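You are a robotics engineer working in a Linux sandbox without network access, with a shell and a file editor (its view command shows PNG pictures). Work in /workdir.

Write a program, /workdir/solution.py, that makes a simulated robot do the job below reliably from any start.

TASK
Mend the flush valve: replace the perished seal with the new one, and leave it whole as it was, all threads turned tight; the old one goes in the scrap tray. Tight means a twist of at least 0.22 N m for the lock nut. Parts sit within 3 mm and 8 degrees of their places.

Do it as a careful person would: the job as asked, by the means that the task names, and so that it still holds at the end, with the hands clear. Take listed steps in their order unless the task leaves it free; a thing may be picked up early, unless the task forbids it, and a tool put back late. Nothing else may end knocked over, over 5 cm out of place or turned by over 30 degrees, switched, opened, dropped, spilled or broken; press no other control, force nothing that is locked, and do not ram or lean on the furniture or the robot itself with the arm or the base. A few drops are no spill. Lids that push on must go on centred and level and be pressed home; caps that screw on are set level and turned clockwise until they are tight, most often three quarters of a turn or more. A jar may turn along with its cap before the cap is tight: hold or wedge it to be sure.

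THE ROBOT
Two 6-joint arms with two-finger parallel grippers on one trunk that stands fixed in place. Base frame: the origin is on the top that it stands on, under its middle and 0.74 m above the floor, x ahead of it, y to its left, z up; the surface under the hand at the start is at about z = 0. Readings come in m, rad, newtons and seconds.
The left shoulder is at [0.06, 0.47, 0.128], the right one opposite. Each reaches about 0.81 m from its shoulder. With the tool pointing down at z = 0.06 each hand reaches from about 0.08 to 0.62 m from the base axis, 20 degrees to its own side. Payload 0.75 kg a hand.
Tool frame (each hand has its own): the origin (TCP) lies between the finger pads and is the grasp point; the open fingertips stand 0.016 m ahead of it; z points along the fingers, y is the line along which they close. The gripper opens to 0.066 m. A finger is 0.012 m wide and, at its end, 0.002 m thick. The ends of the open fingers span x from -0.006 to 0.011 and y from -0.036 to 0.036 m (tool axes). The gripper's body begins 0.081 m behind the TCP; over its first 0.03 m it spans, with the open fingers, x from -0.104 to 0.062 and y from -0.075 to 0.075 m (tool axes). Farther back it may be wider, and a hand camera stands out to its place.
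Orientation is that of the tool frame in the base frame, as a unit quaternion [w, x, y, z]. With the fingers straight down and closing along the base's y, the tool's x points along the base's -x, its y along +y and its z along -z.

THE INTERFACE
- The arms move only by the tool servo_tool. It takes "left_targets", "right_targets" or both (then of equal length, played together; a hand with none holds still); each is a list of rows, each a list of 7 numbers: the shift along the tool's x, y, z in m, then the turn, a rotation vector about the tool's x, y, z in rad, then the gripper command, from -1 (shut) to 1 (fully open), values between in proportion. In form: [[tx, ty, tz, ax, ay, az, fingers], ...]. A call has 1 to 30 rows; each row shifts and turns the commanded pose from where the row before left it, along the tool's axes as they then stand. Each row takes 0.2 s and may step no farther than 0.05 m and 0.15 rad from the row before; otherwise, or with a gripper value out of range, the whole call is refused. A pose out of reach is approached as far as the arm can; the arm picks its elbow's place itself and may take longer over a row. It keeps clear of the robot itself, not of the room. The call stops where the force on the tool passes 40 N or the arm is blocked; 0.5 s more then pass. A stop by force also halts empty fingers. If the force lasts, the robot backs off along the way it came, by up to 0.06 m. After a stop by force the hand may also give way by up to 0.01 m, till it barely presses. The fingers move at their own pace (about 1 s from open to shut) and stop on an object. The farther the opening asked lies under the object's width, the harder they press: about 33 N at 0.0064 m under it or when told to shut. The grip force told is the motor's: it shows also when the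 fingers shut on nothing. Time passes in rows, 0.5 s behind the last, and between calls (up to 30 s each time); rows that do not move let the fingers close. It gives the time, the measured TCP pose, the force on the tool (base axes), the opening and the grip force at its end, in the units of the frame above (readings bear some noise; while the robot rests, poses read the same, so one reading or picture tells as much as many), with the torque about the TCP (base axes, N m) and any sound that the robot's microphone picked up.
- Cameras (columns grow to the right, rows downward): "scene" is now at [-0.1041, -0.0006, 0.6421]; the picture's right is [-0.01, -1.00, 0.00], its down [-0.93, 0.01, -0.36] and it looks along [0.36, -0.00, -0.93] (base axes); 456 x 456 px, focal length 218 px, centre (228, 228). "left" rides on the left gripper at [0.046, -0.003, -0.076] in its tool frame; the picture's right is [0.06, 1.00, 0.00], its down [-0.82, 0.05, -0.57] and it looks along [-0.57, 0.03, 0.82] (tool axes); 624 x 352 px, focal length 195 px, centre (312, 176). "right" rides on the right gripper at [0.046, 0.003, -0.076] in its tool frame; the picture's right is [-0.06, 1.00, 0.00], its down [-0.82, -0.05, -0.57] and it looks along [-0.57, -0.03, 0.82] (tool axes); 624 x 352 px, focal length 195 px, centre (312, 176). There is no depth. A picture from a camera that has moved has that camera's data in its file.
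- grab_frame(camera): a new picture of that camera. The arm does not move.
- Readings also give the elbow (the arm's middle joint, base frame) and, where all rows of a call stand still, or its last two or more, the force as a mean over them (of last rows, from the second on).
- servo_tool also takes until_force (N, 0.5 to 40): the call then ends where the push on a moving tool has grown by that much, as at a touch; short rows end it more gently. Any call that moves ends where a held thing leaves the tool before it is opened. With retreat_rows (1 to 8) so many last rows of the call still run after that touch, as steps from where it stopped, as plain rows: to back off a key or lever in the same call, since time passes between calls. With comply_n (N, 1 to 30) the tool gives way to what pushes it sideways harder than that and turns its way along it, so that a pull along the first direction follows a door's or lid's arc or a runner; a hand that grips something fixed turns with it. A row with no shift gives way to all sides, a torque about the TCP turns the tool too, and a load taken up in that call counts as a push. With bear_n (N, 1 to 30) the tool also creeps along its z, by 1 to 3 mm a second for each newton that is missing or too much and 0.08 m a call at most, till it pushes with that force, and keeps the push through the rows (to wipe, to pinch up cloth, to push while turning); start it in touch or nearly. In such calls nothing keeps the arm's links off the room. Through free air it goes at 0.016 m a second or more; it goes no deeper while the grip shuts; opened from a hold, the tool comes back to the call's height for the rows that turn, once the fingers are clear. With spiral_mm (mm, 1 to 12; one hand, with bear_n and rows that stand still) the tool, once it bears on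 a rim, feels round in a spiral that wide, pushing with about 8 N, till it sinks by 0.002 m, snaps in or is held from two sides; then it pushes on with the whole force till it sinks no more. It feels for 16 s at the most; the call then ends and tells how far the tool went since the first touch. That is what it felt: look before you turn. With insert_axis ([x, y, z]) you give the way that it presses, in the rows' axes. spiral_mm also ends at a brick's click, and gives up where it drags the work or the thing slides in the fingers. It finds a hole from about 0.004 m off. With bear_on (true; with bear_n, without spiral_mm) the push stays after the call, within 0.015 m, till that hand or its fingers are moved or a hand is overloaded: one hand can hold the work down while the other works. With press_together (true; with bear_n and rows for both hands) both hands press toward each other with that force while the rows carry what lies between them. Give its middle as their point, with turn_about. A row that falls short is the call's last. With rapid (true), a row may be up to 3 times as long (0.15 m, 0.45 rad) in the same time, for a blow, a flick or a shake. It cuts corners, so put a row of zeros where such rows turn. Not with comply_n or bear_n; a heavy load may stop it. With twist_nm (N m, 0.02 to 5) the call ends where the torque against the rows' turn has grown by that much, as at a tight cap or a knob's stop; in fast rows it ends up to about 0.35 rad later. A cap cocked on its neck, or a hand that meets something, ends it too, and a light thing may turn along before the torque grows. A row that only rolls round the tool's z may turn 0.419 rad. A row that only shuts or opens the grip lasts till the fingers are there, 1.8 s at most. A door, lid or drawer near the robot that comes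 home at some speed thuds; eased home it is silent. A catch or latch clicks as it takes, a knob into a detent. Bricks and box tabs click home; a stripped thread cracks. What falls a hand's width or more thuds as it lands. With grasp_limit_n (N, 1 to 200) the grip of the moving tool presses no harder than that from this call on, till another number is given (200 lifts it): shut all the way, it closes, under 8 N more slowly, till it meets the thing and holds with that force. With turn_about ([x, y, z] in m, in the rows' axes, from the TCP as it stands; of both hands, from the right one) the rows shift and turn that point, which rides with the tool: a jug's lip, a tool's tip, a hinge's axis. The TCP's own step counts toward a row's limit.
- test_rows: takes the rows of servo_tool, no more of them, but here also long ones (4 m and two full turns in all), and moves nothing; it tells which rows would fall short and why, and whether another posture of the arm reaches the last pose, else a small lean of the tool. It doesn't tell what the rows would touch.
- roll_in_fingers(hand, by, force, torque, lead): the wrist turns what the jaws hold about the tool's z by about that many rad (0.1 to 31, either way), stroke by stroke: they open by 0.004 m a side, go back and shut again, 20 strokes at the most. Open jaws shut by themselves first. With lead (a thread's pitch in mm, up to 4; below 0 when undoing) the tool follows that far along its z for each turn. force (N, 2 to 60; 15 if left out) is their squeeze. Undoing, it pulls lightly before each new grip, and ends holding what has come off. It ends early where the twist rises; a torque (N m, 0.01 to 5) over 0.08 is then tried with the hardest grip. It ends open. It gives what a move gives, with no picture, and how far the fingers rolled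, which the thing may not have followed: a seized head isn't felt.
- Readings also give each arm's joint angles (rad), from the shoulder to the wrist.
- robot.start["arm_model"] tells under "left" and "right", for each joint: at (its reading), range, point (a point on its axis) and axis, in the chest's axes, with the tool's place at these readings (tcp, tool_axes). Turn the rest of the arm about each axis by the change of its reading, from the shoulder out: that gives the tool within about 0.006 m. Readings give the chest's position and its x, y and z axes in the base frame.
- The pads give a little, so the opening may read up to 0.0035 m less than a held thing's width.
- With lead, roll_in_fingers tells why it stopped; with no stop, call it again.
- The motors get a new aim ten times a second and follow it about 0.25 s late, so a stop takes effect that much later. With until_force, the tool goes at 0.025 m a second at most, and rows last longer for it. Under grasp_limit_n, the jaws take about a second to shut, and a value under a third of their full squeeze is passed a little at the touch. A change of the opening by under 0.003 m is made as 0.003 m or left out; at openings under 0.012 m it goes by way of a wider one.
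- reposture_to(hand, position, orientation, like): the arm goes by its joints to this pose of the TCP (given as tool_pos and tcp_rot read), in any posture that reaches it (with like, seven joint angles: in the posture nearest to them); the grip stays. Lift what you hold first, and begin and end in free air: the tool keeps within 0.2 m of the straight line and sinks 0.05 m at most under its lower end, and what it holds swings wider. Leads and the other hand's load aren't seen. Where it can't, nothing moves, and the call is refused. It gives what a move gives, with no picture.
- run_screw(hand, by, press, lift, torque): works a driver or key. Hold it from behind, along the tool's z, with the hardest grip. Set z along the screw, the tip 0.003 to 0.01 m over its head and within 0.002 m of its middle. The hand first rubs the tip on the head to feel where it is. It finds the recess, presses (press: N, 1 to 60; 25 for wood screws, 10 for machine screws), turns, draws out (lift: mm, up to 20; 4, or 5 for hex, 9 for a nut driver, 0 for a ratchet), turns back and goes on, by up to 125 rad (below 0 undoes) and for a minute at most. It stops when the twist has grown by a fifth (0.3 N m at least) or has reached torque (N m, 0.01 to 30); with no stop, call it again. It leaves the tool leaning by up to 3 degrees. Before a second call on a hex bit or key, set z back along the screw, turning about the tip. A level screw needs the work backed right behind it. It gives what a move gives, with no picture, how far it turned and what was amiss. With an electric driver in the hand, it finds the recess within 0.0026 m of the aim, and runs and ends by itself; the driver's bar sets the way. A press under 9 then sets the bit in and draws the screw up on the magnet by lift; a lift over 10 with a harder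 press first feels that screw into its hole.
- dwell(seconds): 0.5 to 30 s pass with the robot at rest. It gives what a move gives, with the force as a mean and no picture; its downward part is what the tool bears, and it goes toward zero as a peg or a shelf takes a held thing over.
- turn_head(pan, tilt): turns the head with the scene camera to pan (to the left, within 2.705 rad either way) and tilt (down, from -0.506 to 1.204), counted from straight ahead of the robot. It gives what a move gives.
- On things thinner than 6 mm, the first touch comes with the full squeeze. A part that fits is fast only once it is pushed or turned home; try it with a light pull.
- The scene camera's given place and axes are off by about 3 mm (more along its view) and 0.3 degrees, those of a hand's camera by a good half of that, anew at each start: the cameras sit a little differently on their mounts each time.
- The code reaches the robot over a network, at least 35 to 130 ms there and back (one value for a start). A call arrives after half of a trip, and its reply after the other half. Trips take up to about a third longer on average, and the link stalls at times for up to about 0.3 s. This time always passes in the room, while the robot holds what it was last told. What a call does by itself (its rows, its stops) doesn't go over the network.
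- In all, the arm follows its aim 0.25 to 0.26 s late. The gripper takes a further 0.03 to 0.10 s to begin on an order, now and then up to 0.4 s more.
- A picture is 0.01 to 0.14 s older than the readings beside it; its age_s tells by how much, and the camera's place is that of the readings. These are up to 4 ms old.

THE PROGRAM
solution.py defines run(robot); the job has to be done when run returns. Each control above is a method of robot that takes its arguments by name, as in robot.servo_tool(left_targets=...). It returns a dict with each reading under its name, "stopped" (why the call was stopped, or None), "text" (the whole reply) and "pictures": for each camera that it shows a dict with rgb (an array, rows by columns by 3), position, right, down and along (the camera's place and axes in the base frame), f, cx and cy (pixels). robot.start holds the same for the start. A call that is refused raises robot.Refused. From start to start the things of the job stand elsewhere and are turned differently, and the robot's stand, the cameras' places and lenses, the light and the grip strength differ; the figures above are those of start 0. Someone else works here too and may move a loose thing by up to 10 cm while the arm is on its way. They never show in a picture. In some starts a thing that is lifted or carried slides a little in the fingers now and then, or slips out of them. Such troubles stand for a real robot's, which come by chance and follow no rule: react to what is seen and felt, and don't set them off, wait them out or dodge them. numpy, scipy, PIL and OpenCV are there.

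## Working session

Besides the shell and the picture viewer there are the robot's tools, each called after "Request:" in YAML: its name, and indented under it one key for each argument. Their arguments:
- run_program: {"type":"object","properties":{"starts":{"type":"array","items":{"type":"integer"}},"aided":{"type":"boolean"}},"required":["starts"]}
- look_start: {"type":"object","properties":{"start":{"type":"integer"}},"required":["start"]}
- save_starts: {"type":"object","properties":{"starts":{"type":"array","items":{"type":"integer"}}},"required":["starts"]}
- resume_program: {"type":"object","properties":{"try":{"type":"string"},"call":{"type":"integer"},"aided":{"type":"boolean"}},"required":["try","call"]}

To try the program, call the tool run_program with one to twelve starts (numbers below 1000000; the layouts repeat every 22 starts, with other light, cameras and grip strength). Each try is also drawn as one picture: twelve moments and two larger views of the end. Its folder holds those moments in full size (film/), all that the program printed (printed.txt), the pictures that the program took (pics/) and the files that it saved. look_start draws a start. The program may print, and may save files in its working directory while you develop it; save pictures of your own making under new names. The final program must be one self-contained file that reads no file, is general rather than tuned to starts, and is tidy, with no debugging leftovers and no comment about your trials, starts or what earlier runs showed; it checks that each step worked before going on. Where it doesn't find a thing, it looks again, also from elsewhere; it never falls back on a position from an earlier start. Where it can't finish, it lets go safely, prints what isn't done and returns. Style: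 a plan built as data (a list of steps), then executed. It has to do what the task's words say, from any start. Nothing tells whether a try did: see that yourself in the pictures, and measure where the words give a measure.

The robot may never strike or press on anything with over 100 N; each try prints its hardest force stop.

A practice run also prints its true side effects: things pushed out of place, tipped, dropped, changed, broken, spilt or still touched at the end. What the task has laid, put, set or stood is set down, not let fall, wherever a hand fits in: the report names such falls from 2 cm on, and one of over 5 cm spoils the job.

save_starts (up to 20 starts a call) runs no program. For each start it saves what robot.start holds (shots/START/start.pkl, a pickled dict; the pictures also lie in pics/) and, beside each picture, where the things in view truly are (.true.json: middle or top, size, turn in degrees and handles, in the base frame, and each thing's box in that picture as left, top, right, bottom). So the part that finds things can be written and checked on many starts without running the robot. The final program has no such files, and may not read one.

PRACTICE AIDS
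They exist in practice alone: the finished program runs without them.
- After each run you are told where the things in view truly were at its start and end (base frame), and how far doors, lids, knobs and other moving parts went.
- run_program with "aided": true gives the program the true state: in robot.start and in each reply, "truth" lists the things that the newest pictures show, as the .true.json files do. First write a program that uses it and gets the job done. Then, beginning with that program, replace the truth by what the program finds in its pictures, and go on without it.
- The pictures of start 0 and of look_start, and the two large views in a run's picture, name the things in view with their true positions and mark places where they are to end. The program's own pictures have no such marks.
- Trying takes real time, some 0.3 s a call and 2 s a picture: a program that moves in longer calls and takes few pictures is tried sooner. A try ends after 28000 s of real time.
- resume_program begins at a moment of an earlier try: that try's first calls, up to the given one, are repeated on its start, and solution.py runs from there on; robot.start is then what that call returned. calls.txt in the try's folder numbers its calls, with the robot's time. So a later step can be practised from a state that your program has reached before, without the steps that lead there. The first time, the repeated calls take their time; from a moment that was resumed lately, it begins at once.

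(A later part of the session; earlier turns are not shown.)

```bash
cd /workdir; cat src/e_belief.py src/f_arm.py
```

```text
# ---------------------------------------------------------------- what is believed

class Belief:
    """One Kalman filter over named blocks of six small errors: those of the arms and of the things."""

    def __init__(self):
        self.blocks, self.mean, self.cov = {}, np.zeros(0), np.zeros((0, 0))

    def __getitem__(self, name):
        return self.mean[self.blocks[name]]

    def reset(self, name, cov, mean=0.0):
        if name not in self.blocks:
            self.blocks[name] = slice(len(self.mean), len(self.mean) + 6)
            self.mean, self.cov = np.pad(self.mean, (0, 6)), np.pad(self.cov, (0, 6))
        self.loosen(name, cov, keep=0.0)
        self.mean[self.blocks[name]] = mean

    def loosen(self, name, cov, keep=1.0):
        block = self.blocks[name]
        self.mean[block] *= keep
        self.cov[block] *= keep
        self.cov[:, block] *= keep
        self.cov[block, block] += cov

    def stacked(self, slopes):
        matrix = np.zeros((6, len(self.mean)))
        for name, slope in slopes.items():
            matrix[:, self.blocks[name]] = slope
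        return matrix

    def doubt(self, slopes):
        """The covariance of a pose that depends on the blocks with these slopes."""
        matrix = self.stacked(slopes)
        return matrix @ self.cov @ matrix.T

    def learn(self, slopes, prior, fit):
        gain = self.cov @ self.stacked(slopes).T @ np.linalg.inv(prior)
        self.mean += gain @ fit.delta
        self.cov += gain @ (fit.cov - prior) @ gain.T
        self.cov = (self.cov + self.cov.T) / 2


# ---------------------------------------------------------------- the arms

JOINTS = [0, 1, 3, 4, 5, 6]
DEAD_BAND = np.array([5.5, 9.0, 8.5, 2.0, 3.5, 5.0]) / 1000
OPEN = 0.066

# One finger in mm, from its inner face: the edges that the hand's camera sees, and its hull.
FINGER_EDGES = np.array([
    [(8.37, 3.11, 13.81), (17.41, 22.13, -30.51)], [(9.08, 0.15, 15.73), (2.1, 0.01, 15.52)],
    [(-2.17, 0.22, 13.55), (-24.49, 6.31, -47.93)], [(12.27, 8.26, -45.89), (19.29, 9.42, -53.59)],
    [(16.62, 9.1, -55.04), (2.11, 8.53, -55.34)], [(6.8, 4.07, -25.52), (8.1, 8.52, -41.64)]])
FINGER_HULL = np.array([(9, 0, 16), (8, 3, 15), (-3, 0, 15), (-25, 6, -48), (8, 4, -25), (18, 23, -30),
                        (20, 9, -54), (22, 45, -45), (-25, 45, -60)])
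FINGERTIP = np.array([(10, 0, 15.5), (0.5, 0, 15.5), (-2.5, 0, 13.5)])

# Balls (x, y, z, radius) in mm that enclose a finger and the rest of the hand.
FINGER_BALLS = np.array([(4, 2, 9, 7), (1, 6, -8, 11), (-2, 12, -30, 18), (0, 22, -58, 26)])
HAND_BALLS = np.array([(-80, 0, -125, 29), (-40, 0, -110, 29), (0, -48, -105, 27), (0, 0, -108, 27), (0, 48, -105, 27),
                       (44, 0, -95, 19), (0, 0, -155, 40)])


class Trouble(Exception):
    """An attempt went wrong."""


def both_fingers(points, width):
    """Points of one finger, in mm, set out on both fingers at this opening."""
    right = np.array(points, float)
    right[..., 1] += width / 2 / MM
    left = right.copy()
    left[..., 1] *= -1
    return np.concatenate([right, left])


class Chain:
    """The kinematics of one arm."""

    def __init__(self, start, hand):
        model, chest = start['arm_model'][hand], np.array(start['chest position'])
        self.at, self.range, points, axes = (np.array(model[key])[JOINTS] for key in ('at', 'range', 'point', 'axis'))
        self.points, self.axes = points + chest, axes / np.linalg.norm(axes, axis=1, keepdims=True)
        self.tool = Pose(model['tcp'] + chest, squared_up(model['tool_axes']).T)
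        self.roll_sense = np.sign(self.axes[5] @ self.tool.R[:, 2])

    def forward(self, q):
        """The tool's pose, its Jacobian and a point on each joint."""
        link, axes, points = Pose(), np.zeros((6, 3)), np.zeros((6, 3))
        for j, (axis, point) in enumerate(zip(self.axes, self.points)):
            axes[j], points[j] = link.R @ axis, link.carry(point)
            swing = turn(axis * (q[j] - self.at[j]))
            link = link @ Pose(point - swing @ point, swing)
        tool = link @ self.tool
        return tool, np.vstack([np.cross(axes, tool.p - points).T, axes.T]), points

    def inverse(self, pose, q):
        for _ in range(30):
            tool, jacobian, _ = self.forward(q)
            miss = pose.minus(tool)
            if norm(miss) < 2e-5:
                return q
            step = np.linalg.solve(jacobian.T @ jacobian + 1e-5 * np.eye(6), jacobian.T @ miss)
            q = q + step * min(1, 0.3 / abs(step).max())
        raise Trouble('a pose is out of reach')

    def radial(self, point):
        return bearing(point - self.points[0])

    def posture(self, pose):
        """The joint angles for a pose, with the elbow up and the wrist bent down."""
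        q = np.array([self.axes[0, 2] * self.radial(pose.p), 0.3, 1.4, 0, 1.4, 0])
        q[5] = self.roll_sense * bearing(self.forward(q)[0].R.T @ pose.R[:, 0])
        q = self.inverse(pose, q)
        q[5] = wrap(q[5])
        if (q < self.range[:, 0] + 0.08).any() or (q > self.range[:, 1] - 0.08).any() or q[2] < 0.3 or q[4] < 0.35:
            raise Trouble('a pose is awkward for the arm')
        return q

    def loads(self, q):
        """Roughly, the torque of the arm's weight on each joint."""
        tool, jacobian, points = self.forward(q)
        weights = [(1, (points[1] + points[2]) / 2, 9.8), (2, (points[2] + points[4]) / 2, 9.8),
                   (5, (points[4] + tool.p) / 2 - 0.01 * tool.R[:, 0], 8.8)]
        return sum((jacobian[3:].T * np.cross(centre - points, -weight * UP)).sum(1) * (np.arange(6) <= last)
                   for last, centre, weight in weights)


class Arm:
    """An arm whose poses are the true ones as far as they are known, and the camera on its hand.

    The joints stick, so each one is aimed past its goal by half of its dead band; `middle` is how
    far the aim lies from a joint when it rests in the middle of that band.
    """

    def __init__(self, robot, hand, belief):
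        self.robot, self.hand, self.belief = robot, hand, belief
        self.chain = Chain(robot.start, hand)
        self.read(robot.start)
        self.aim, self.middle, self.opening = self.q, np.zeros(6), OPEN
        self.command = self.chain.forward(self.q)[0]
        self.held = self.hold = self.first_hold = self.span = None
        belief.reset((hand, 'offset'), np.diag([0.014, 0.008, 0.012, 0.035, 0.016, 0.045]) ** 2, [0, 0, 0.01, 0, 0, 0])
        belief.reset((hand, 'flex'), np.diag([0.001, 0.001, 0.002, 0.006, 0.004, 0.002]) ** 2, [0, 0, -0.002, 0, 0.008, 0])
        belief.reset((hand, 'local'), self.LOCAL)
        self.find_mount()

    LOCAL = spread(0.0006, 0.0006, 0.003, 0.003)
    JITTER = spread(0.00015, 0.0002, 0.0015, 0.0015)

    def read(self, reply):
        self.q = np.array(reply[self.hand + '_joint angles'])[JOINTS]
        self.force, self.torque = (np.array(reply[self.hand + key]) for key in ('_contact_force', '_ft_torque'))
        self.width, self.squeeze = reply[self.hand + '_grip_width'], reply[self.hand + '_grip_force']

    def find_mount(self):
        """Finds where the camera sits on the hand from the fingers' outline in its first picture."""
        start = self.robot.start
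        picture, quaternion = start['pictures'][self.hand], start[self.hand + '_tcp_rot']
        tool = Pose(start[self.hand + '_tool_pos'], Rotation.from_quat(np.roll(quaternion, -1)).as_matrix())
        told = tool.inverse() @ camera_pose(picture)
        fingers = Shape(lines=both_fingers(FINGER_EDGES, self.width), pace=1.5)
        prior = spread(0.002, 0.002, 0.003, 0.003)
        fit = Fit(View(picture, told), [(fingers, 0)], Pose(), carried(prior, -told.p))
        self.camera_seat = fit.pose.inverse() @ told if fit.overall > 0.6 else told
        self.belief.reset((self.hand, 'mount'), spread(0.0004, 0.0007, 0.002, 0.002) if fit.overall > 0.6 else prior)

    # ---- where the hand truly is

    def error(self, q):
        return self.belief[self.hand, 'offset'] + self.belief[self.hand, 'flex'] * self.chain.loads(q)

    def tool(self):
        return self.chain.forward(self.q + self.error(self.q))[0].nudged(self.belief[self.hand, 'local'])

    def mount(self):
        return self.camera_seat.nudged(self.belief[self.hand, 'mount'])

    def camera(self):
        return self.tool() @ self.mount()

    def grip(self):
        """The held thing's pose in the tool frame."""
        return self.mount() @ self.hold

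    def load(self):
        """The held thing's pose."""
        return self.camera() @ self.hold

    def joints(self, pose, near):
        """The readings at which the tool truly has this pose."""
        error = self.error(near)
        true = self.chain.inverse(pose.nudged(-self.belief[self.hand, 'local']), near + error)
        return true - self.error(true - error)

    def slopes(self, point):
        """How this arm's errors displace a thing that its camera sees at `point`."""
        tool, jacobian, _ = self.chain.forward(self.q + self.error(self.q))
        back = -lever(point - tool.p)
        return {(self.hand, 'offset'): back @ jacobian, (self.hand, 'flex'): back @ jacobian * self.chain.loads(self.q),
                (self.hand, 'local'): back,
                (self.hand, 'mount'): -lever(point - self.camera().p) @ block_diag(tool.R, tool.R)}

    def balls(self, q, width):
        """Balls (x, y, z, radius) that enclose the forearm, the hand and what it holds."""
        tool, _, points = self.chain.forward(q)
        hand = np.vstack([HAND_BALLS, both_fingers(FINGER_BALLS, width)]) * MM
        if self.held:
            rim = arc(SHAPES[self.held].drums[0, 0] - 0.006, 0.006)[0][::6]
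            hand = np.vstack([hand, np.c_[self.grip().carry(rim), np.full(len(rim), 0.007)]])
        forearm = np.c_[np.linspace(points[2], points[4], 7), np.full(7, 0.036)]
        return np.vstack([forearm, np.c_[tool.carry(hand[:, :3]), hand[:, 3]]])

    # ---- moving

    def send(self, rows, **options):
        """Plays rows of (shift, turn, opening). Returns why they were stopped, if they were."""
        before = self.q
        rows = [[*map(float, row[:6]), float(np.clip(row[6] / (OPEN / 2) - 1, -1, 1))] for row in rows]
        for first in range(0, len(rows), 30):
            reply = self.robot.servo_tool(**{self.hand + '_targets': rows[first:first + 30]}, **options)
            if reply['stopped']:
                break
        self.read(reply)
        keep = np.exp(-norm((self.q - before)[:5]) / 0.8)
        self.belief.loosen((self.hand, 'local'), (1 - keep ** 2) * self.LOCAL, keep)
        if reply['stopped']:
            self.aim, self.middle, self.command = self.q, np.zeros(6), self.chain.forward(self.q)[0]
        if self.held and (self.width < self.span - 0.005 or 'left the tool' in reply['text']):
            name, self.held = self.held, None
            raise Trouble('the %s slipped out of the fingers' % name)
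        return reply['stopped']

    def follow(self, goals, touching=False, **options):
        """Moves the joints through these angles, against their friction."""
        rows, at, way, aim = [], self.q, np.zeros(6), self.q + self.middle
        for goal in goals:
            moves = abs(goal - at) > 0.0012
            way, at = np.where(moves, np.sign(goal - at), way), np.where(moves, goal, at)
            aim = np.where(way != 0, goal + self.middle + way * DEAD_BAND, aim)
            start, step = self.command, self.chain.forward(aim)[0].minus(self.command)
            count = int(max(norm(step[:3]) / 0.048, norm(step[3:]) / 0.147)) + 1
            for k in range(1, count + 1):
                pose = start.nudged(step * k / count)
                row = self.command.inverse() @ pose
                rows.append([*row.p, *turn_of(row.R), self.opening])
                self.command = pose
        before, self.aim = self.q, aim
        stopped = self.send(rows, **options)
        was, now, wanted = (self.chain.forward(q)[0].p[2] for q in (before, self.q, goals[-1]))
        if not stopped and (not touching or abs(now - wanted) < 0.1 * abs(was - wanted)):
            self.learn_middle(self.q - before, way)
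        return stopped

    def learn_middle(self, travel, way):
        lag = self.aim - self.q
        trust = np.where((abs(travel) > 0.0015) & (way != 0), min(0.4 + 3 * norm(travel), 0.9), 0)
        self.middle = self.middle + trust * (lag - way * DEAD_BAND - self.middle)
        self.middle = np.clip(self.middle, lag - DEAD_BAND - 0.003, lag + DEAD_BAND + 0.003)

    def move(self, *poses, pace=0.03, touching=False, **options):
        """Takes the tool in straight lines through these poses, by `pace` in each row at most."""
        goals, here, q = [], self.tool(), self.q
        for pose in poses:
            way = pose.minus(here)
            count = int(max(norm(way[:3]) / pace, norm(way[3:]) / 0.13)) + 1
            for k in range(1, count + 1):
                q = self.joints(here.nudged(way * k / count), q)
                goals.append(q)
            here = pose
        return self.follow(goals, touching, **options)

    def settle(self, goal, tip=(0, 0, 0), within=0.0006):
        """Corrects until the point `tip` of the tool lies where the goal has it; the wrist does the fine work."""
        for count in range(6):
            tool = self.tool()
            point = tool.carry(np.array(tip))
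            miss = goal.carry(np.array(tip)) - point
            level = abs(miss[2]) < 0.0018 and norm(goal.minus(tool)[3:5]) < 0.016
            if level and norm(miss[:2]) < within + 0.00015 * count:
                return
            if level and norm(miss[:2]) < 0.0018:
                wrist = (lever(point - tool.p) @ self.chain.forward(self.q)[1])[:2, 3:5]
                step = np.linalg.solve(wrist.T @ wrist + 1e-3 * np.eye(2), wrist.T @ miss[:2])
                self.follow([self.q + np.r_[0, 0, 0, step, 0]])
            else:
                self.move(goal)

    def press(self, depth):
        """Aims this far below where the tool rests, which pushes with about 2 N for each mm."""
        return self.move(self.tool() + -depth * UP, touching=True)

    def relax(self):
        self.follow([self.q])

    def roll_angle(self):
        return self.chain.roll_sense * self.q[5]

    def roll(self, angle, pace=0.41, **options):
        """Turns the hand about the tool's z; above zero is clockwise, seen from the wrist."""
        count = int(abs(angle) / pace) + 1
        self.aim = self.aim + np.r_[np.zeros(5), self.chain.roll_sense * angle]
        self.command = self.command @ Pose(R=turn(angle * UP))
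        return self.send([[0, 0, 0, 0, 0, angle / count, self.opening]] * count, **options)

    def set_opening(self, opening):
        self.opening = min(opening, OPEN)
        self.send([[0, 0, 0, 0, 0, 0, self.opening]])

    def take(self, name, pose, hardest=False):
        """Shuts the fingers on a part that lies at this pose."""
        width = PARTS[name].width
        self.set_opening(0.0 if hardest else width - 0.010)
        if self.squeeze < 10 or not -0.0055 < self.width - width < 0.003:
            self.set_opening(width + 0.016)
            raise Trouble('the fingers missed the %s' % name)
        grip = self.tool().inverse() @ pose
        grip.p[1] = 0
        self.held, self.span = name, self.width
        self.hold = self.first_hold = self.mount().inverse() @ grip

    def let_go(self):
        name, self.held = self.held, None
        if name:
            self.set_opening(PARTS[name].width + 0.014)

    # ---- looking

    def look(self):
        """A view from the hand with the fingers and their load marked; the load's pose is measured anew."""
        view = View(self.robot.grab_frame(camera=self.hand)['pictures'][self.hand], self.camera())
        for finger in np.split(both_fingers(FINGER_HULL, self.width) * MM, 2):
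            view.cover(self.tool().carry(finger), 2)
        if self.held:
            self.measure_load(view)
            view.cover_part(SHAPES[self.held], self.load())
        return view

    def measure_load(self, view):
        """Fits the held part where it was taken, or else where it may have slid to."""
        tool = self.tool()
        axes, taken = block_diag(tool.R, tool.R), view.camera @ self.first_hold
        slack = axes @ np.diag([0.0015, 0.0006, 0.0015, 0.006, 0.025, 0.006]) ** 2 @ axes.T
        slack = carried(slack, taken.p - tool.p)
        stack = [(SHAPES[self.held], 0)]
        fit = Fit(view, stack, taken, slack)
        if fit.overall < 0.8 or fit.surprise > 8:
            slid = max((Fit(view, stack, taken + drop * UP, 9 * slack) for drop in np.arange(-0.024, 0.007, 0.006)),
                       key=lambda rival: rival.sharpness)
            if slid.overall > max(0.75, fit.overall - 0.03):
                fit, self.first_hold = slid, view.camera.inverse() @ slid.pose
        if fit.overall > 0.7:
            self.hold = view.camera.inverse() @ fit.pose
```

```bash
cd /workdir; cat src/g_bench.py
```

```text
# ---------------------------------------------------------------- the things on the table

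SETTLED = spread(0.0015, 0.0002, 0.002, 3 * DEG)
SHIFTED = spread(0.005, 0.0002, 0.002, 8 * DEG)
MAST = (-0.015, 0.0, 0.05, 1.0)
ARM_BASES = [(x, y, radius, top) for x, y, _ in SHOULDERS.values() for radius, top in ((0.105, 0.02), (0.06, 0.16))]
LOW_THINGS = (0.0, 0.0, 9.0, 0.028)


class Bench:
    """Where the things are. `built` has the height of each part that is on the stand's rod."""

    def __init__(self, belief):
        self.belief, self.anchors, self.fixtures, self.room = belief, {}, list(ARM_BASES), None
        self.built = {name: PARTS[name].seat for name in ('old seal', 'tube', 'cage', 'float', 'head', 'nut')}
        self.play = {}

    def pose(self, name):
        if name in self.built:
            return self.pose('stand') @ Pose(self.built[name] * UP) + np.r_[self.play.get(name, (0, 0)), 0]
        return self.anchors[name].nudged(self.belief[name])

    def lay(self, name, pose, doubt):
        self.forget(name)
        self.anchors[name] = pose
        self.belief.reset(name, doubt)

    def forget(self, name):
        for record in (self.built, self.anchors, self.play):
            record.pop(name, None)

    def stack(self, name):
        return [(SHAPES[name], 0.0)] + [(SHAPES[part], z) for part, z in self.built.items() if name == 'stand']

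    def sight(self, arm, view, name):
        """Measures a thing in a view from the hand. False if it isn't about where it is believed to be."""
        for moved in (False, True):
            if moved:
                self.belief.loosen(name, SHIFTED)
            guess = self.pose(name)
            slopes = {name: np.eye(6), **arm.slopes(guess.p)}
            prior = self.belief.doubt(slopes) + carried(arm.JITTER, guess.p - arm.tool().p)
            fit = (wide_fit if moved else Fit)(view, self.stack(name), guess, prior)
            if fit.overall > 0.65 and fit.surprise < (60 if moved and fit.overall > 0.85 else 30):
                self.belief.learn(slopes, prior, fit)
                view.camera = arm.camera()
                if name == 'stand':
                    self.play = dict(zip(self.built, fit.shifts[1:]))
                return True
        return False

    def gauge(self, view, name):
        """Measures how high a part is on the rod. False if the view doesn't show it there."""
        shape, height = SHAPES[name], self.built[name]
        screens = [(Screen(other.drums / MM), z - height) for other, z in self.stack('stand') if other is not shape]
        fit = Fit(view, [(shape, 0.0)] + screens, self.pose(name), spread(shape.play + 0.0003, 0.002, 0.006, 0))
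        if fit.overall < 0.65 or not self.tinted(view, name, fit.pose):
            return False
        self.built[name] = max(height + fit.delta[2], PARTS[name].seat)
        return True

    @staticmethod
    def tinted(view, name, pose):
        """Whether the top of a part at this pose has the part's colour."""
        shape = SHAPES[name]
        points = pose.carry(arc((shape.drums[-1, 0] + shape.rims[0, 0]) / 2, shape.rims[0, 1])[0])
        u, v = view.pixels(points[view.shows(points)]).round().astype(int).T
        return len(u) > 0 and coloured(view, name)[v, u].mean() > 0.3

    def guesses(self, view, name):
        """Poses from which to fit a thing, wherever the view shows its colour."""
        if name not in PARTS:
            steps = (-0.02, 0.0, 0.02) if name == 'stand' else (0.0,)
            around = [(x, y, 0) for x in steps for y in steps]
            return [upright(place + aside, yaw) for place in patches(view, name, 0.06, 0.014)[:2]
                    for aside in around for yaw in np.arange(-90, 90, 22.5) * DEG]
        radius, _, height = SHAPES[name].drums[0]
        others = [self.pose(other).p for other in self.anchors if other != name and other in PARTS]
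        return [upright(place + level * UP) for level in ((0.0, PEG_SHOULDER) if name == 'new seal' else (0.0,))
                for place in patches(view, name, radius, level + height)
                if all(norm(flat(place - other)) > 0.03 for other in others)]

    def search(self, view, name):
        """Looks for a thing all over a view, and believes it to be where it fits best."""
        best, found = -np.inf, None
        for guess in self.guesses(view, name):
            fit = Fit(view, self.stack(name), guess, spread(0.008, 0.004, 0.015, 12 * DEG))
            score = fit.sharpness - 0.005 * fit.surprise + 0.1 * (guess.p[2] == PEG_SHOULDER)
            if score > best and fit.overall > 0.7 and (name not in PARTS or self.tinted(view, name, fit.pose)):
                best, found = score, Pose(flat(fit.pose.p) + guess.p[2] * UP, turn(fit.pose.yaw() * UP))
        if found:
            self.lay(name, found, SHIFTED)
        return found is not None

    def home(self, name):
        return name in self.built and self.built[name] < PARTS[name].seat + 0.0025

    def posts(self, without=()):
        """Upright cylinders (x, y, radius, top) that enclose the things."""
        posts = list(self.fixtures)
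        for name in [*self.anchors, *self.built]:
            if name in without or (name in self.built and ('stand' in without or 'stand' not in self.anchors)):
                continue
            x, y, z = self.pose(name).p
            posts += [(x, y, r, z + high + 0.002) for r, _, high in SHAPES[name].drums]
            posts += [(x, y, norm(line[0, :2]), line[0, 2] + 0.003) for line in SHAPES[name].lines[:1]]
        return posts

    def free_spots(self, cost, room):
        """Bare places of the table with this much room, those whose cells cost least first."""
        cost = np.where(self.room < room, np.inf, cost - 0.6 * np.minimum(self.room, 0.09))
        for x, y, r, _ in self.posts():
            cost[distances((x, y)) < r + room] = np.inf
        while np.isfinite(cost.min()):
            spot = CELLS[np.unravel_index(cost.argmin(), cost.shape)]
            cost[distances(spot) < 0.03] = np.inf
            yield spot


def clearance(balls, posts):
    posts = np.array(posts)
    aside = np.linalg.norm(balls[:, None, :2] - posts[:, :2], axis=2) - posts[:, 2]
    above = balls[:, None, 2] - posts[:, 3]
    return (np.hypot(np.maximum(aside, 0), np.maximum(above, 0)) - balls[:, 3:]).min()
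```

```bash
cd /workdir; cat src/h_job.py; cat src/z_dev.py
```

```text
# ---------------------------------------------------------------- the job

SLANT = 42 * DEG        # at this tilt the hand's body passes the rod while the fingers carry a seal along it
SWING = 2.9             # how far the hand rolls to either side
FLAT = 30 * DEG         # from one flat of the nut to the next
TIGHT = 0.22            # N m
WRIST_FRICTION = 0.15   # N m of the torque reading, at the most
ABOVE_ROD = ROD_TOP + 0.022
PECKS = [np.zeros(3)] + [r * toward(2.4 * k) for r, count in ((0.0012, 5), (0.0022, 9)) for k in range(count)]


class Job:
    def __init__(self, robot):
        self.robot = robot
        belief = Belief()
        self.bench = Bench(belief)
        self.right, self.left = self.arms = Arm(robot, 'right', belief), Arm(robot, 'left', belief)

    # ---- getting about

    def travel(self, arm, goal):
        """Takes the hand to a pose on a low way that clears everything, leaving and arriving vertically."""
        start, last = arm.tool(), arm.chain.posture(goal)
        if norm(flat(goal.p - start.p)) < 0.012 and norm(goal.minus(start)[3:]) < 0.1:
            arm.move(goal)
            return
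        posts = self.bench.posts() + [LOW_THINGS]
        count = int(max(norm(flat(goal.p - start.p)) / 0.025, norm(last - arm.q) / 0.15)) + 1
        way, q = [], arm.q
        for share in np.linspace(0, 1, count + 1):
            place = flat(start.p + share * (goal.p - start.p)) + min(start.p[2], goal.p[2]) * UP
            pose = Pose(place, arm.chain.forward(arm.q + share * (last - arm.q))[0].R)
            q = arm.chain.inverse(pose, q)
            while clearance(arm.balls(q, arm.width), posts) < 0.018:
                pose = pose + 0.005 * UP
                q = arm.chain.inverse(pose, q)
            way.append(pose)
        floor = np.array([pose.p[2] for pose in way])
        floor[[0, -1]] = np.maximum(floor[[0, -1]], (start.p[2], goal.p[2]))
        apart = abs(np.arange(count + 1)[:, None] - np.arange(count + 1))
        heights = (floor - 0.04 * np.maximum(apart - 1, 0)).max(1)
        way = [Pose(flat(pose.p) + z * UP, pose.R) for pose, z in zip(way, heights)]
        way[0], way[-1] = Pose(way[0].p, start.R), Pose(way[-1].p, goal.R)
        if arm.move(*way, goal, pace=0.03 if arm.held else 0.04):
            raise Trouble('the %s hand met something on its way' % arm.hand)

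    def withdraw(self, arm):
        place = arm.chain.points[0] * (1, 0.9, 0) + (0.24, 0, 0.32)
        if norm(arm.tool().p - place) > 0.12:
            self.travel(arm, Pose(place, hand_axes(arm.chain.radial(place))))

    def rise(self, arm, height):
        tool = arm.tool()
        if tool.p[2] < height - 0.005:
            arm.move(Pose(flat(tool.p) + height * UP, tool.R))

    def stance(self, arm, pose_for, heading, without, turns=range(-180, 180, 15), ample=0.03):
        """The heading near this one at which the arm has most room for a pose, and that room."""
        posts, best = self.bench.posts(without) + [MAST], (-np.inf, None, None)
        for extra in sorted(np.array(turns) * DEG, key=abs):
            if ample - 0.006 * abs(extra) <= best[0]:
                break
            pose = pose_for(heading + extra)
            try:
                q = arm.chain.posture(pose)
                arm.chain.posture(pose + 0.06 * UP)
            except Trouble:
                continue
            room = clearance(arm.balls(q, OPEN), posts)
            merit = min(room, ample) - 0.006 * abs(extra)
            if merit > best[0]:
                best = merit, heading + extra, room
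        if best[1] is None:
            raise Trouble('the %s hand cannot get there' % arm.hand)
        return best[1:]

    # ---- finding

    def scene(self):
        picture = self.robot.grab_frame(camera='scene')['pictures']['scene']
        return View(picture, camera_pose(picture))

    def seek(self, name):
        """Searches the table from the head, with the arms out of the way, and then from the hands."""
        for arm in self.arms:
            self.withdraw(arm)
        for pan in (0.0, -0.6, 0.6):
            self.robot.turn_head(pan=pan, tilt=1.2)
            found = self.bench.search(self.scene(), name)
            if found:
                break
        self.robot.turn_head(pan=0.0, tilt=1.2)
        for arm, places in ((self.right, [(0.3, -0.35), (0.15, -0.27), (0.26, -0.15)]), (self.left, [(0.28, 0.2)])):
            for x, y in places:
                if not found:
                    self.travel(arm, Pose((x, y, 0.26), hand_axes(arm.chain.radial(np.array([x, y, 0])), 0.3)))
                    found = self.bench.search(arm.look(), name)
            self.withdraw(arm)
        if not found:
            raise Trouble('the %s was not found' % name)

    def approach(self, arm, name, pose_for):
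        """Takes the hand to a pose near a thing and sees it from there, wherever it has got to."""
        for _ in range(6):
            if name not in self.bench.anchors:
                self.seek(name)
            self.travel(arm, pose_for())
            view = arm.look()
            if self.bench.sight(arm, view, name):
                if norm(pose_for().p - arm.tool().p) < 0.012:
                    return view
            elif not self.bench.search(view, name):
                self.seek(name)
        raise Trouble('the %s could not be made out' % name)

    def check(self, arm, name):
        view = arm.look()
        if not self.bench.sight(arm, view, name):
            raise Trouble('the %s is not where it was' % name)
        return view

    def look_down_rod(self):
        arm = self.right

        def pose_for():
            top = self.bench.pose('stand').carry((ROD_TOP + 0.045) * UP)
            heading, _ = self.stance(arm, lambda h: Pose(top, hand_axes(h)), arm.chain.radial(top), ['stand'])
            return Pose(top, hand_axes(heading))

        return self.approach(arm, 'stand', pose_for)

    # ---- picking and putting

    def grasp(self, name, heading, tilt):
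        """The tool's pose for taking a part where it lies."""
        foot, axes, part = self.bench.pose(name).p, hand_axes(heading, tilt), PARTS[name]
        if tilt:
            pinch = (0.003, 0, 0.008) if foot[2] > 0.01 else (0.0005, 0, 0.0125)
            return Pose(foot + part.height / 2 * UP - axes @ pinch, axes)
        return Pose(foot + part.grip * UP - axes[:, 0] * (0.005 if part.height < 0.01 else 0), axes)

    def reach_for(self, arm, name, tilt=0.0):
        """Brings the open fingers round a part."""
        on_rod = name in self.bench.built
        thing = 'stand' if on_rod else name
        beyond = 0.06 * (on_rod and not tilt)
        heading = None

        def hover():
            nonlocal heading
            heading = arm.chain.radial(self.bench.pose(name).p) - (np.pi / 2 if tilt else 0)
            heading, _ = self.stance(arm, lambda h: self.grasp(name, h, tilt) + beyond * toward(h), heading, [thing])
            grasp = self.grasp(name, heading, tilt)
            return grasp + max(0.045, (ROD_TOP + 0.042 - grasp.p[2]) * on_rod) * UP

        arm.opening = min(PARTS[name].width + 0.03, OPEN)
        self.approach(arm, thing, hover)
        for height in (0.15, 0.08, 0.02) if on_rod and tilt else (0.025,):
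            arm.move(self.grasp(name, heading, tilt) + height * UP, pace=0.02)
            self.check(arm, thing)
        if arm.move(self.grasp(name, heading, tilt), pace=0.012):
            raise Trouble('the fingers met something beside the %s' % name)
        if self.bench.pose(name).p[2] < 0.01 and PARTS[name].height < 0.01:
            arm.press(0.0015)
        else:
            self.check(arm, thing)
            arm.settle(self.grasp(name, heading, tilt), within=0.0008)

    def pick(self, arm, name, tilt=0.0):
        """Takes a part, unless the hand has it already, and lifts it clear of what it sat on."""
        bench = self.bench
        if arm.held != name:
            self.reach_for(arm, name, tilt)
            arm.take(name, bench.pose(name))
        bench.forget(name)
        start = arm.load().p
        if not self.on_rod(arm):
            if name == 'new seal' and abs(start[2] - PEG_SHOULDER) < 0.005:
                bench.fixtures.append((*start[:2], 0.03, 0.036))
            arm.move(arm.tool() + 0.03 * UP, pace=0.01)
            arm.look()
            return
        bench.belief.loosen('stand', SETTLED * 0.2)
        for stride in [0.02] + [0.04 if tilt else 0.2] * 7:
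            height = min(arm.load().p[2] + stride, ABOVE_ROD)
            arm.move(self.over_rod(arm, height), pace=0.006 if tilt else 0.01)
            if arm.load().p[2] < height - 0.006:
                arm.relax()
                raise Trouble('the %s sticks on the rod' % name)
            view = arm.look()
            if arm.load().p[2] > ABOVE_ROD - 0.008:
                return
            if tilt:
                bench.sight(arm, view, 'stand')
        raise Trouble('the %s does not come off the rod' % name)

    def on_rod(self, arm):
        foot = arm.load().p
        return norm(flat(foot - self.bench.pose('stand').p)) < 0.012 and foot[2] < ABOVE_ROD - 0.008

    def over_rod(self, arm, height, aside=0.0):
        """The tool's pose, turned as it is, that has the held part's foot on the rod's axis."""
        return arm.tool() + (self.bench.pose('stand').carry(height * UP) + aside - arm.load().p)

    def carrying(self, arm, foot, heading, tilt):
        """The tool's pose that has the held part upright with its foot here."""
        axes, grip = hand_axes(heading, tilt), arm.grip()
        axes = turn(np.cross(axes @ grip.R[:, 2], UP)) @ axes
        return Pose(foot - axes @ grip.p, axes)

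    def put(self, arm, foot, heading, tilt=0.0):
        """Stands the held part on a level surface and sees that it stays there."""
        name = arm.held
        self.travel(arm, self.carrying(arm, foot, heading, tilt) + 0.022 * UP)
        arm.look()
        goal = self.carrying(arm, foot, heading, tilt)
        lowest = goal.carry(both_fingers(FINGERTIP, arm.width) * MM)[:, 2].min()
        goal = goal + max(foot[2] - lowest, 0) * UP
        arm.move(goal + 0.004 * UP, pace=0.01)
        arm.move(goal + -0.0015 * UP, pace=0.003, touching=True)
        if arm.tool().p[2] > goal.p[2] + 0.005:
            self.bench.room[np.linalg.norm(CELLS - flat(foot), axis=2) < 0.04] = 0
            raise Trouble('something is in the way of the %s' % name)
        load = arm.load()
        self.bench.lay(name, upright(flat(load.p) + foot[2] * UP, load.yaw()), spread(0.003, 0.0003, 0.003, 0))
        arm.let_go()
        arm.move(arm.tool() + 0.035 * UP, pace=0.015)
        self.check(arm, name)

    def put_aside(self, arm, spots, tilt=0.0):
        for spot in spots:
            try:
                heading, room = self.stance(arm, lambda h: self.carrying(arm, spot, h, tilt),
                                            arm.chain.radial(spot) - (np.pi / 2 if tilt else 0), ())
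            except Trouble:
                continue
            if room > 0.015:
                return self.put(arm, spot, heading, tilt)
        raise Trouble('there is no room for the %s' % arm.held)

    # ---- working along the rod

    def thread_on(self, arm, tilt=0.0):
        """Slides the held part down the rod as far as it goes, feeling for the way in where it catches."""
        name, part = arm.held, PARTS[arm.held]

        def above(heading, aside):
            foot = self.bench.pose('stand').carry(ABOVE_ROD * UP)
            return self.carrying(arm, foot + aside * toward(heading), heading, tilt)

        heading = self.heading_at_rod(arm, tilt, lambda h: above(h, 0.06))
        self.approach(arm, 'stand', lambda: above(heading, 0.075 if tilt else 0.06 if name == 'cage' else 0.045))
        arm.move(above(heading, 0.0), pace=0.02)
        offset = np.r_[self.bench.play.get('tube', (0, 0)), 0] if name in ('cage', 'float') else np.zeros(3)
        for gate in part.gates:
            arm.move(self.over_rod(arm, gate + 0.005, offset), pace=0.01)
            arm.look()
            arm.settle(self.over_rod(arm, gate + 0.004, offset), arm.grip().p)
            self.peck(arm, gate, offset)
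        while name != 'nut' and arm.load().p[2] > part.seat + 0.0025:
            height = max(arm.load().p[2] - 0.035, part.seat - 0.002)
            arm.move(self.over_rod(arm, height, offset), pace=0.0045, touching=True, until_force=22)
            if arm.load().p[2] > height + 0.0045:
                arm.look()
                if arm.load().p[2] > max(height + 0.0045, part.seat + 0.0025):
                    self.peck(arm, arm.load().p[2], offset)
        self.bench.belief.loosen('stand', SETTLED * 0.2)

    def peck(self, arm, gate, offset):
        """Dips the held part at one spot after another till its foot gets below this height."""
        drift = np.zeros(3)
        for spot in PECKS:
            low = self.over_rod(arm, gate - 0.0075, offset + spot - drift)
            arm.move(low + 0.0105 * UP, low, pace=0.004, touching=True)
            if arm.load().p[2] < gate - 0.0033:
                return
            drift = (drift + flat(arm.tool().p - low.p)) / 2
        raise Trouble('the %s does not go down the rod' % arm.held)

    def heading_at_rod(self, arm, tilt, pose_for):
        """The heading for putting the held part on, which for a vertical hand turns it as it was on the stand."""
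        stand = self.bench.pose('stand')
        if tilt:
            foot = stand.carry(PARTS[arm.held].seat * UP)
            across = arm.chain.radial(stand.p) - np.pi / 2
            return self.stance(arm, lambda h: self.carrying(arm, foot, h, tilt), across, ['stand'])[0]
        restoring = stand.yaw() - (Pose(R=hand_axes(0.0)) @ arm.grip()).yaw()
        return self.stance(arm, pose_for, restoring, ['stand'], range(-180, 180, 60), ample=0.008)[0]

    # ---- turning the nut

    def grip_nut(self, roll, ahead=0.0):
        """Takes the nut anew with the hand rolled to this angle, `ahead` of the axis of rolling."""
        arm, bench = self.right, self.bench
        arm.let_go()
        arm.roll(roll - arm.roll_angle())
        if not bench.gauge(self.check(arm, 'stand'), 'nut'):
            raise Trouble('the nut is not on the rod')
        heading = arm.tool().yaw() + np.pi
        arm.settle(self.grasp('nut', heading, 0.0) + ahead * toward(heading), (0, 0, 0.011))
        arm.take('nut', bench.pose('nut'), hardest=True)

    def turn_nut(self, angle, **options):
        """Turns the held nut; above zero is down the thread. Returns why it was stopped, if it was."""
        arm = self.right
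        before = arm.roll_angle()
        self.bench.belief.loosen('stand', SETTLED)
        stopped = arm.roll(angle, **options)
        self.bench.built['nut'] -= (arm.roll_angle() - before) / (2 * np.pi) * PITCH
        return stopped

    def turns_lightly(self):
        self.turn_nut(-0.3)
        return abs(self.right.torque[2]) < WRIST_FRICTION + 0.08

    def break_free(self):
        """Short strokes, each from a fresh grip, till the nut turns lightly and the stand stays."""
< truncated lines 320-339 >
...   height = arm.tool().p[2]
            arm.press(-0.003)
            if arm.tool().p[2] < height + 0.0012 or arm.force[2] < -9.5:
                arm.relax()
                return False
        return True

    # ---- the actions of the plan

    def survey(self, name):
        for arm in self.arms:
            self.withdraw(arm)
        view = self.scene()
        if self.bench.room is None:
            self.bench.room = elbow_room(view)
        if not self.bench.search(view, name):
            self.seek(name)

    def unscrew(self, name):
        arm, bench = self.right, self.bench
        if name not in bench.built:
            return
        self.reach_for(arm, name)
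        self.break_free()
        for _ in range(14):
            self.grip_nut(SWING)
            self.turn_nut(-SWING - arm.roll_angle())
            if bench.built[name] > PARTS[name].seat + 0.006 and self.comes_off():
                return
        raise Trouble('the nut does not come off')

    def take_off(self, name):
        arm = self.right
        self.pick(arm, name)
        stand, shoulder = self.bench.pose('stand').p, flat(arm.chain.points[0])

        def suits(cells):
            return ((abs(np.linalg.norm(cells - shoulder, axis=2) - 0.31) < 0.11)
                    & (np.linalg.norm(cells - stand, axis=2) > 0.2) & (cells[..., 1] < stand[1] - 0.13))

        self.put_aside(arm, self.bench.free_spots(stand, SHAPES[name].drums[0, 0] + 0.035, suits))

    def pass_over(self, name):
        """Lays a seal where both hands can reach it."""
        bench = self.bench
        shoulders = [flat(arm.chain.points[0]) for arm in self.arms]
        if name not in bench.built and not any(arm.held for arm in self.arms):
            self.seek(name)
        if self.left.held or name in bench.anchors and norm(bench.pose(name).p - shoulders[1]) < 0.56:
            return
        self.pick(self.right, name, SLANT)

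        def suits(cells):
            right, left = (np.linalg.norm(cells - shoulder, axis=2) for shoulder in shoulders)
            return (right < 0.66) & (left < 0.555) & (room >= 0.06)

        room = elbow_room(self.scene())
        self.put_aside(self.right, bench.free_spots((0.3, 0.0), 0.06, suits), SLANT)

    def scrap(self, name):
        arm, bench = self.left, self.bench
        self.withdraw(self.right)
        self.pick(arm, name)

        def heading():
            tray = bench.pose('tray')
            radial = arm.chain.radial(tray.p)
            return radial + wrap(2 * (tray.yaw() + np.pi / 2 - radial)) / 2

        self.approach(arm, 'tray', lambda: self.carrying(arm, bench.pose('tray').p + 0.075 * UP, heading(), 0.0))
        self.put(arm, flat(bench.pose('tray').p) + TRAY_FLOOR * UP, heading())
        self.withdraw(arm)

    def put_on(self, name):
        arm, bench = self.right, self.bench
        if bench.home(name) or name == 'nut' and name in bench.built:
            return
        tilt = SLANT if name == 'new seal' else 0.0
        self.pick(arm, name, tilt)
        self.thread_on(arm, tilt)
        bench.built[name] = arm.load().p[2]
        arm.let_go()
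        arm.move(arm.tool() + 0.02 * UP, pace=0.01)
        if not bench.gauge(self.check(arm, 'stand'), name) or not (name == 'nut' or bench.home(name)):
            raise Trouble('the %s is not home' % name)
        if name != 'nut':
            bench.built[name] = PARTS[name].seat

    def screw_on(self, name):
        arm, bench = self.right, self.bench
        self.reach_for(arm, name)
        for _ in range(14):
            self.grip_nut(-SWING)
            arm.press(0.0025)
            free = min((bench.built[name] - PARTS[name].seat - 0.0008) / PITCH * 2 * np.pi, SWING - arm.roll_angle())
            stopped = free > 0.4 and self.turn_nut(free, twist_nm=0.2)
            if not stopped and SWING - arm.roll_angle() > 0.1:
                stopped = self.turn_nut(SWING - arm.roll_angle(), pace=0.1, twist_nm=0.15)
            if stopped and bench.built[name] < PARTS[name].seat + 0.0015:
                return
        raise Trouble('the nut does not run down the thread')

    def tighten(self, name):
        """Turns the nut on in small steps, by its flats, well past the twist that counts as tight."""
        arm, needed = self.right, TIGHT + WRIST_FRICTION
        for depth in (0.002, 0.005, 0.009):
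            self.grip_nut(arm.roll_angle() % FLAT, ahead=0.002)
            arm.press(depth)
            twists = [0.0, 0.0]
            while len(twists) < 14 and twists[-2] < needed + 0.1:
                self.turn_nut(0.02)
                twists = sorted(twists + [arm.torque[2]])
            arm.relax()
            if twists[-2] > needed and self.bench.home(name):
                arm.let_go()
                return
        raise Trouble('the nut does not get tight')

    def inspect(self, name):
        view = self.look_down_rod()
        if not self.bench.gauge(view, name) or not self.bench.home(name):
            raise Trouble('the %s is not home' % name)
        for arm in self.arms:
            self.withdraw(arm)

    # ---- when an attempt has failed

    def recover(self, name):
        """Frees the hands that hold nothing, and finds out whether the part has ended up on the rod."""
        bench = self.bench
        if self.right.held == 'nut' and self.on_rod(self.right) and self.right.load().p[2] < ROD_TOP - 0.003:
            bench.built['nut'] = self.right.load().p[2]
            self.right.let_go()
        for arm in self.arms:
            if not arm.held:
                arm.set_opening(OPEN)
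                self.rise(arm, 0.13)
        if name not in PARTS or name in bench.anchors or any(arm.held for arm in self.arms):
            return
        heights = [bench.built.get(name, PARTS[name].seat), PARTS[name].seat + 0.007 * (name == 'nut')]
        bench.forget(name)
        self.withdraw(self.left)
        view = self.look_down_rod()
        for height in heights:
            bench.built[name] = height
            if bench.gauge(view, name):
                return
        bench.forget(name)

    def give_up(self):
        """Sets down what the hands hold and takes them away."""
        for arm in self.arms:
            with suppress(Trouble):
                if arm.held:
                    tilt = SLANT * (arm.tool().lean() < np.pi - SLANT / 2)
                    self.pick(arm, arm.held, tilt)
                    near = self.bench.free_spots(arm.tool().p, 0.06, lambda cells: cells[..., 0] > 0.1)
                    self.put_aside(arm, near, tilt)
            with suppress(Trouble):
                arm.let_go()
                self.withdraw(arm)


Step = namedtuple('Step', 'aim thing actions')
PLAN = [
    *[Step('find the ' + name, name, [Job.survey]) for name in ('stand', 'new seal', 'tray')],
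    Step('unscrew the nut and take it off', 'nut', [Job.unscrew, Job.take_off]),
    *[Step('take off the ' + name, name, [Job.take_off]) for name in ('head', 'float', 'cage', 'tube')],
    Step('put the old seal in the scrap tray', 'old seal', [Job.pass_over, Job.scrap]),
    *[Step('put on the ' + name, name, [Job.put_on]) for name in ('new seal', 'tube', 'cage', 'float', 'head')],
    Step('screw the nut on tight', 'nut', [Job.put_on, Job.screw_on, Job.tighten, Job.inspect]),
]
ATTEMPTS = 6


def carry_out(job, step):
    """Tries a step till it has worked. Every action skips what it finds done already."""
    for attempt in range(ATTEMPTS):
        try:
            if attempt:
                job.recover(step.thing)
            for action in step.actions:
                action(job, step.thing)
            return True
        except Trouble as trouble:
            print('While trying to %s: %s.' % (step.aim, trouble))
    return False


def run(robot):
    job = Job(robot)
    for index, step in enumerate(PLAN):
        if not carry_out(job, step):
            job.give_up()
            print('Not done:', '; '.join(left.aim for left in PLAN[index:]) + '.')
            return
    print('The valve has its new seal and its nut is tight; the old seal is in the scrap tray.')


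# ================================================================ development harness (not part of the final program)
import pickle, time, base64, zlib, traceback
np.set_printoptions(precision=1, suppress=True, linewidth=250)
TN = {'nut': 'lock nut', 'head': 'valve head', 'float': 'half-flush float', 'cage': 'valve cage', 'tube': 'lift tube', 'old seal': 'perished seal', 'new seal': 'new seal', 'stand': 'flush valve stand', 'tray': 'scrap tray'}
class Recorder:
    def __init__(s, robot, first=0):
        s.robot, s.start, s.n, s.log, s.last, s.truth = robot, robot.start, first, [], robot.start, {}
        s.Refused = robot.Refused
    def __getattr__(s, name):
        f = getattr(s.robot, name)
        def call(**kw):
            s.n += 1; r = f(**kw); s.last = r
            s.log.append((name, kw, {k: ({c: {a: b for a, b in p.items() if a != 'rgb'} for c, p in v.items()} if k == 'pictures' else v) for k, v in r.items()}))
            if name == 'grab_frame' and r.get('truth'): s.truth = {t['name']: t for t in r['truth'] if 'centre' in t}
            if r.get('stopped'): say('STOPPED', r['stopped'])
            for h in ('left', 'right'):
                if name == 'servo_tool' and h + '_targets' in kw and r[h + '_grip_force'] < 15 and .033 * (kw[h + '_targets'][-1][6] + 1) < r[h + '_grip_width'] - .006: say('EASED', h, r[h + '_grip_width'], r[h + '_grip_force'])
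            for l in r.get('text', '').split('\n'):
                if 'sound' in l or 'hear' in l or 'microphone' in l: say('SOUND', l)
            return r
        return call
REC = None; SNAPS = {}
def say(*a): print('[%d %.0fs]' % (REC.n, REC.last.get('time_s', -1)), *a, flush=True)
def truth(name):
    t = REC.truth.get(TN[name])
    return '' if t is None else 'T(%d %d %d y%d t%d)' % (*(np.array(t['centre'][:2]) * 1e3).round(), round(t['foot_top_z'][0] * 1e3), t['yaw'], t['tilt'])
LASTFIT = []
_fit = Fit.__init__
def _f(s, *a):
    _fit(s, *a); LASTFIT.append(s); del LASTFIT[:-4]
Fit.__init__ = _f
def fs(): f = LASTFIT[-1]; return 'ov%.2f sh%.2f su%.0f n%d' % (f.overall, f.sharpness, f.surprise, f.debug[0].count if hasattr(f, 'debug') else 0)
def ps(p): return '%s y%.0f t%.1f' % (p.p * 1e3, p.yaw() / DEG, p.lean() / DEG)
def hook(cls, name, after, before=None):
    f = getattr(cls, name)
    def g(s, *a, **k):
        b = before(s, *a, **k) if before else None
        r = f(s, *a, **k); after(s, r, b, *a, **k); return r
    setattr(cls, name, g)
hook(Bench, 'sight', lambda s, r, b, arm, view, name: say('  sight', name, r, fs(), 'moved', (s.pose(name).p - arm.tool().p - b) * 1e3, ps(s.pose(name)), truth(name)), lambda s, arm, view, name: s.pose(name).p - arm.tool().p)
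hook(Bench, 'gauge', lambda s, r, b, view, name: say('  gauge', name, r, fs(), 'z %.1f -> %.1f' % (b * 1e3, s.built[name] * 1e3), truth(name)), lambda s, view, name: s.built[name])
hook(Bench, 'search', lambda s, r, b, view, name: say('  search', name, r, ps(s.pose(name)) if r else '', truth(name)))
hook(Arm, 'measure_load', lambda s, r, b, view: say('  load', s.held, fs(), 'grip', s.grip().p * 1e3, s.grip().R[:2, 2] / DEG, ps(s.load()), truth(s.held)))
hook(Arm, 'settle', lambda s, r, b, goal, tip=(0, 0, 0), within=0: say('  settle', REC.n - b[0], 'calls', b[1], '->', (s.tool().carry(np.array(tip)) - goal.carry(np.array(tip))) * 1e3, 'lean', s.tool().minus(goal)[3:] * 1e3), lambda s, goal, tip=(0, 0, 0), within=0: (REC.n, (s.tool().carry(np.array(tip)) - goal.carry(np.array(tip))) * 1e3))
hook(Arm, 'take', lambda s, r, b, name, pose, hardest=0: say('  take', name, 'w', s.width, 'gf', s.squeeze, 'F', s.force, 'T', s.torque * 100))
hook(Arm, 'move', lambda s, r, b, *poses, **k: say('  move%s' % ('*' if k.get('touching') else ''), poses[-1].p * 1e3, 'miss', (s.tool().p - poses[-1].p) * 1e3, 'F', s.force, 'foot %.1f' % (s.load().p[2] * 1e3) if s.held else ''))
hook(Arm, 'roll', lambda s, r, b, angle, **k: say('  roll %.3f' % angle, k, 'got %.3f' % (s.roll_angle() - b), 'F', s.force, 'T', s.torque * 100, 'w', s.width) if s.held else None, lambda s, *a, **k: s.roll_angle())
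hook(Arm, 'find_mount', lambda s, r, b: say('mount', s.hand, fs(), s.camera_seat.p * 1e3))
def freeze(o):
    if isinstance(o, (Pose, Belief, Bench, Arm, Chain, Job)): return ('OBJ', type(o).__name__, {k: freeze(v) for k, v in o.__dict__.items() if k not in ('robot', 'arms') and not (k == 'belief' and not isinstance(o, Bench))})
    if isinstance(o, dict): return {k: freeze(v) for k, v in o.items()}
    if isinstance(o, np.ndarray) and o.size > 20000: return o.astype(np.float16)
    return o
def thaw(o):
    if isinstance(o, tuple) and len(o) == 3 and isinstance(o[0], str) and o[0] == 'OBJ':
        x = object.__new__(globals()[o[1]]); x.__dict__.update({k: thaw(v) for k, v in o[2].items()}); return x
    if isinstance(o, dict): return {k: thaw(v) for k, v in o.items()}
    if isinstance(o, np.ndarray) and o.dtype == np.float16: return o.astype(np.float32)
    return o
def dump():
    if not globals().get('OFFLINE'): pickle.dump(dict(log=REC.log, snaps=SNAPS, start=REC.start), open('rec.pkl', 'wb'))
_carry_out, _run, _Job = carry_out, run, Job
def carry_out(job, step):
    index = FULL.index(step)
    SNAPS.setdefault(index, (REC.n, zlib.compress(pickle.dumps(freeze(job))))); dump()
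    say('STEP', index, step.aim, 'real %.0f' % (time.time() - T0), 'offsets', job.bench.belief['right', 'offset'] * 1e3)
    if globals().get('BEFORE'): BEFORE(job, index)
    return _carry_out(job, step)
_recover = Job.recover
def _rec(job, name):
    key = 100 + len([k for k in SNAPS if k >= 100]); SNAPS[key] = (REC.n, zlib.compress(pickle.dumps(freeze(job)))); dump()
    say('RECOVER', name, 'snapshot', key); return _recover(job, name)
Job.recover = _rec
FULL = list(PLAN)
def run(robot):
    global REC, T0, Job
    T0 = time.time(); resume = globals().get('RESUME'); first = 0
    REC = Recorder(robot, resume[1] if resume else 0)
    if resume:
        first = resume[0]; job = thaw(pickle.loads(zlib.decompress(base64.b64decode(resume[2])))); job.robot = REC; job.arms = job.right, job.left
        for a in job.arms: a.robot, a.belief = REC, job.bench.belief
        Job = lambda r: job
    PLAN[:] = FULL[first:globals().get('LAST', 99)]
    try:
        if resume and resume[3]:
            try: job.recover(PLAN[0].thing)
            except Trouble as t: say('TROUBLE', t)
        _run(REC)
    except Exception: print(traceback.format_exc())
    finally:
        PLAN[:] = FULL; Job = _Job; say('END real %.0f' % (time.time() - T0)); dump()
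if globals().get('JOINTLOG'):
    hook(Arm, 'follow', lambda s, r, b, goals, touching=False, **k: say('     follow travel', (goals[-1] - b[0]) * 1e3, 'miss', (s.q - goals[-1]) * 1e3, 'aimed', (s.aim - goals[-1]) * 1e3, 'middle', b[1] * 1e3), lambda s, *a, **k: (s.q, s.middle))
```

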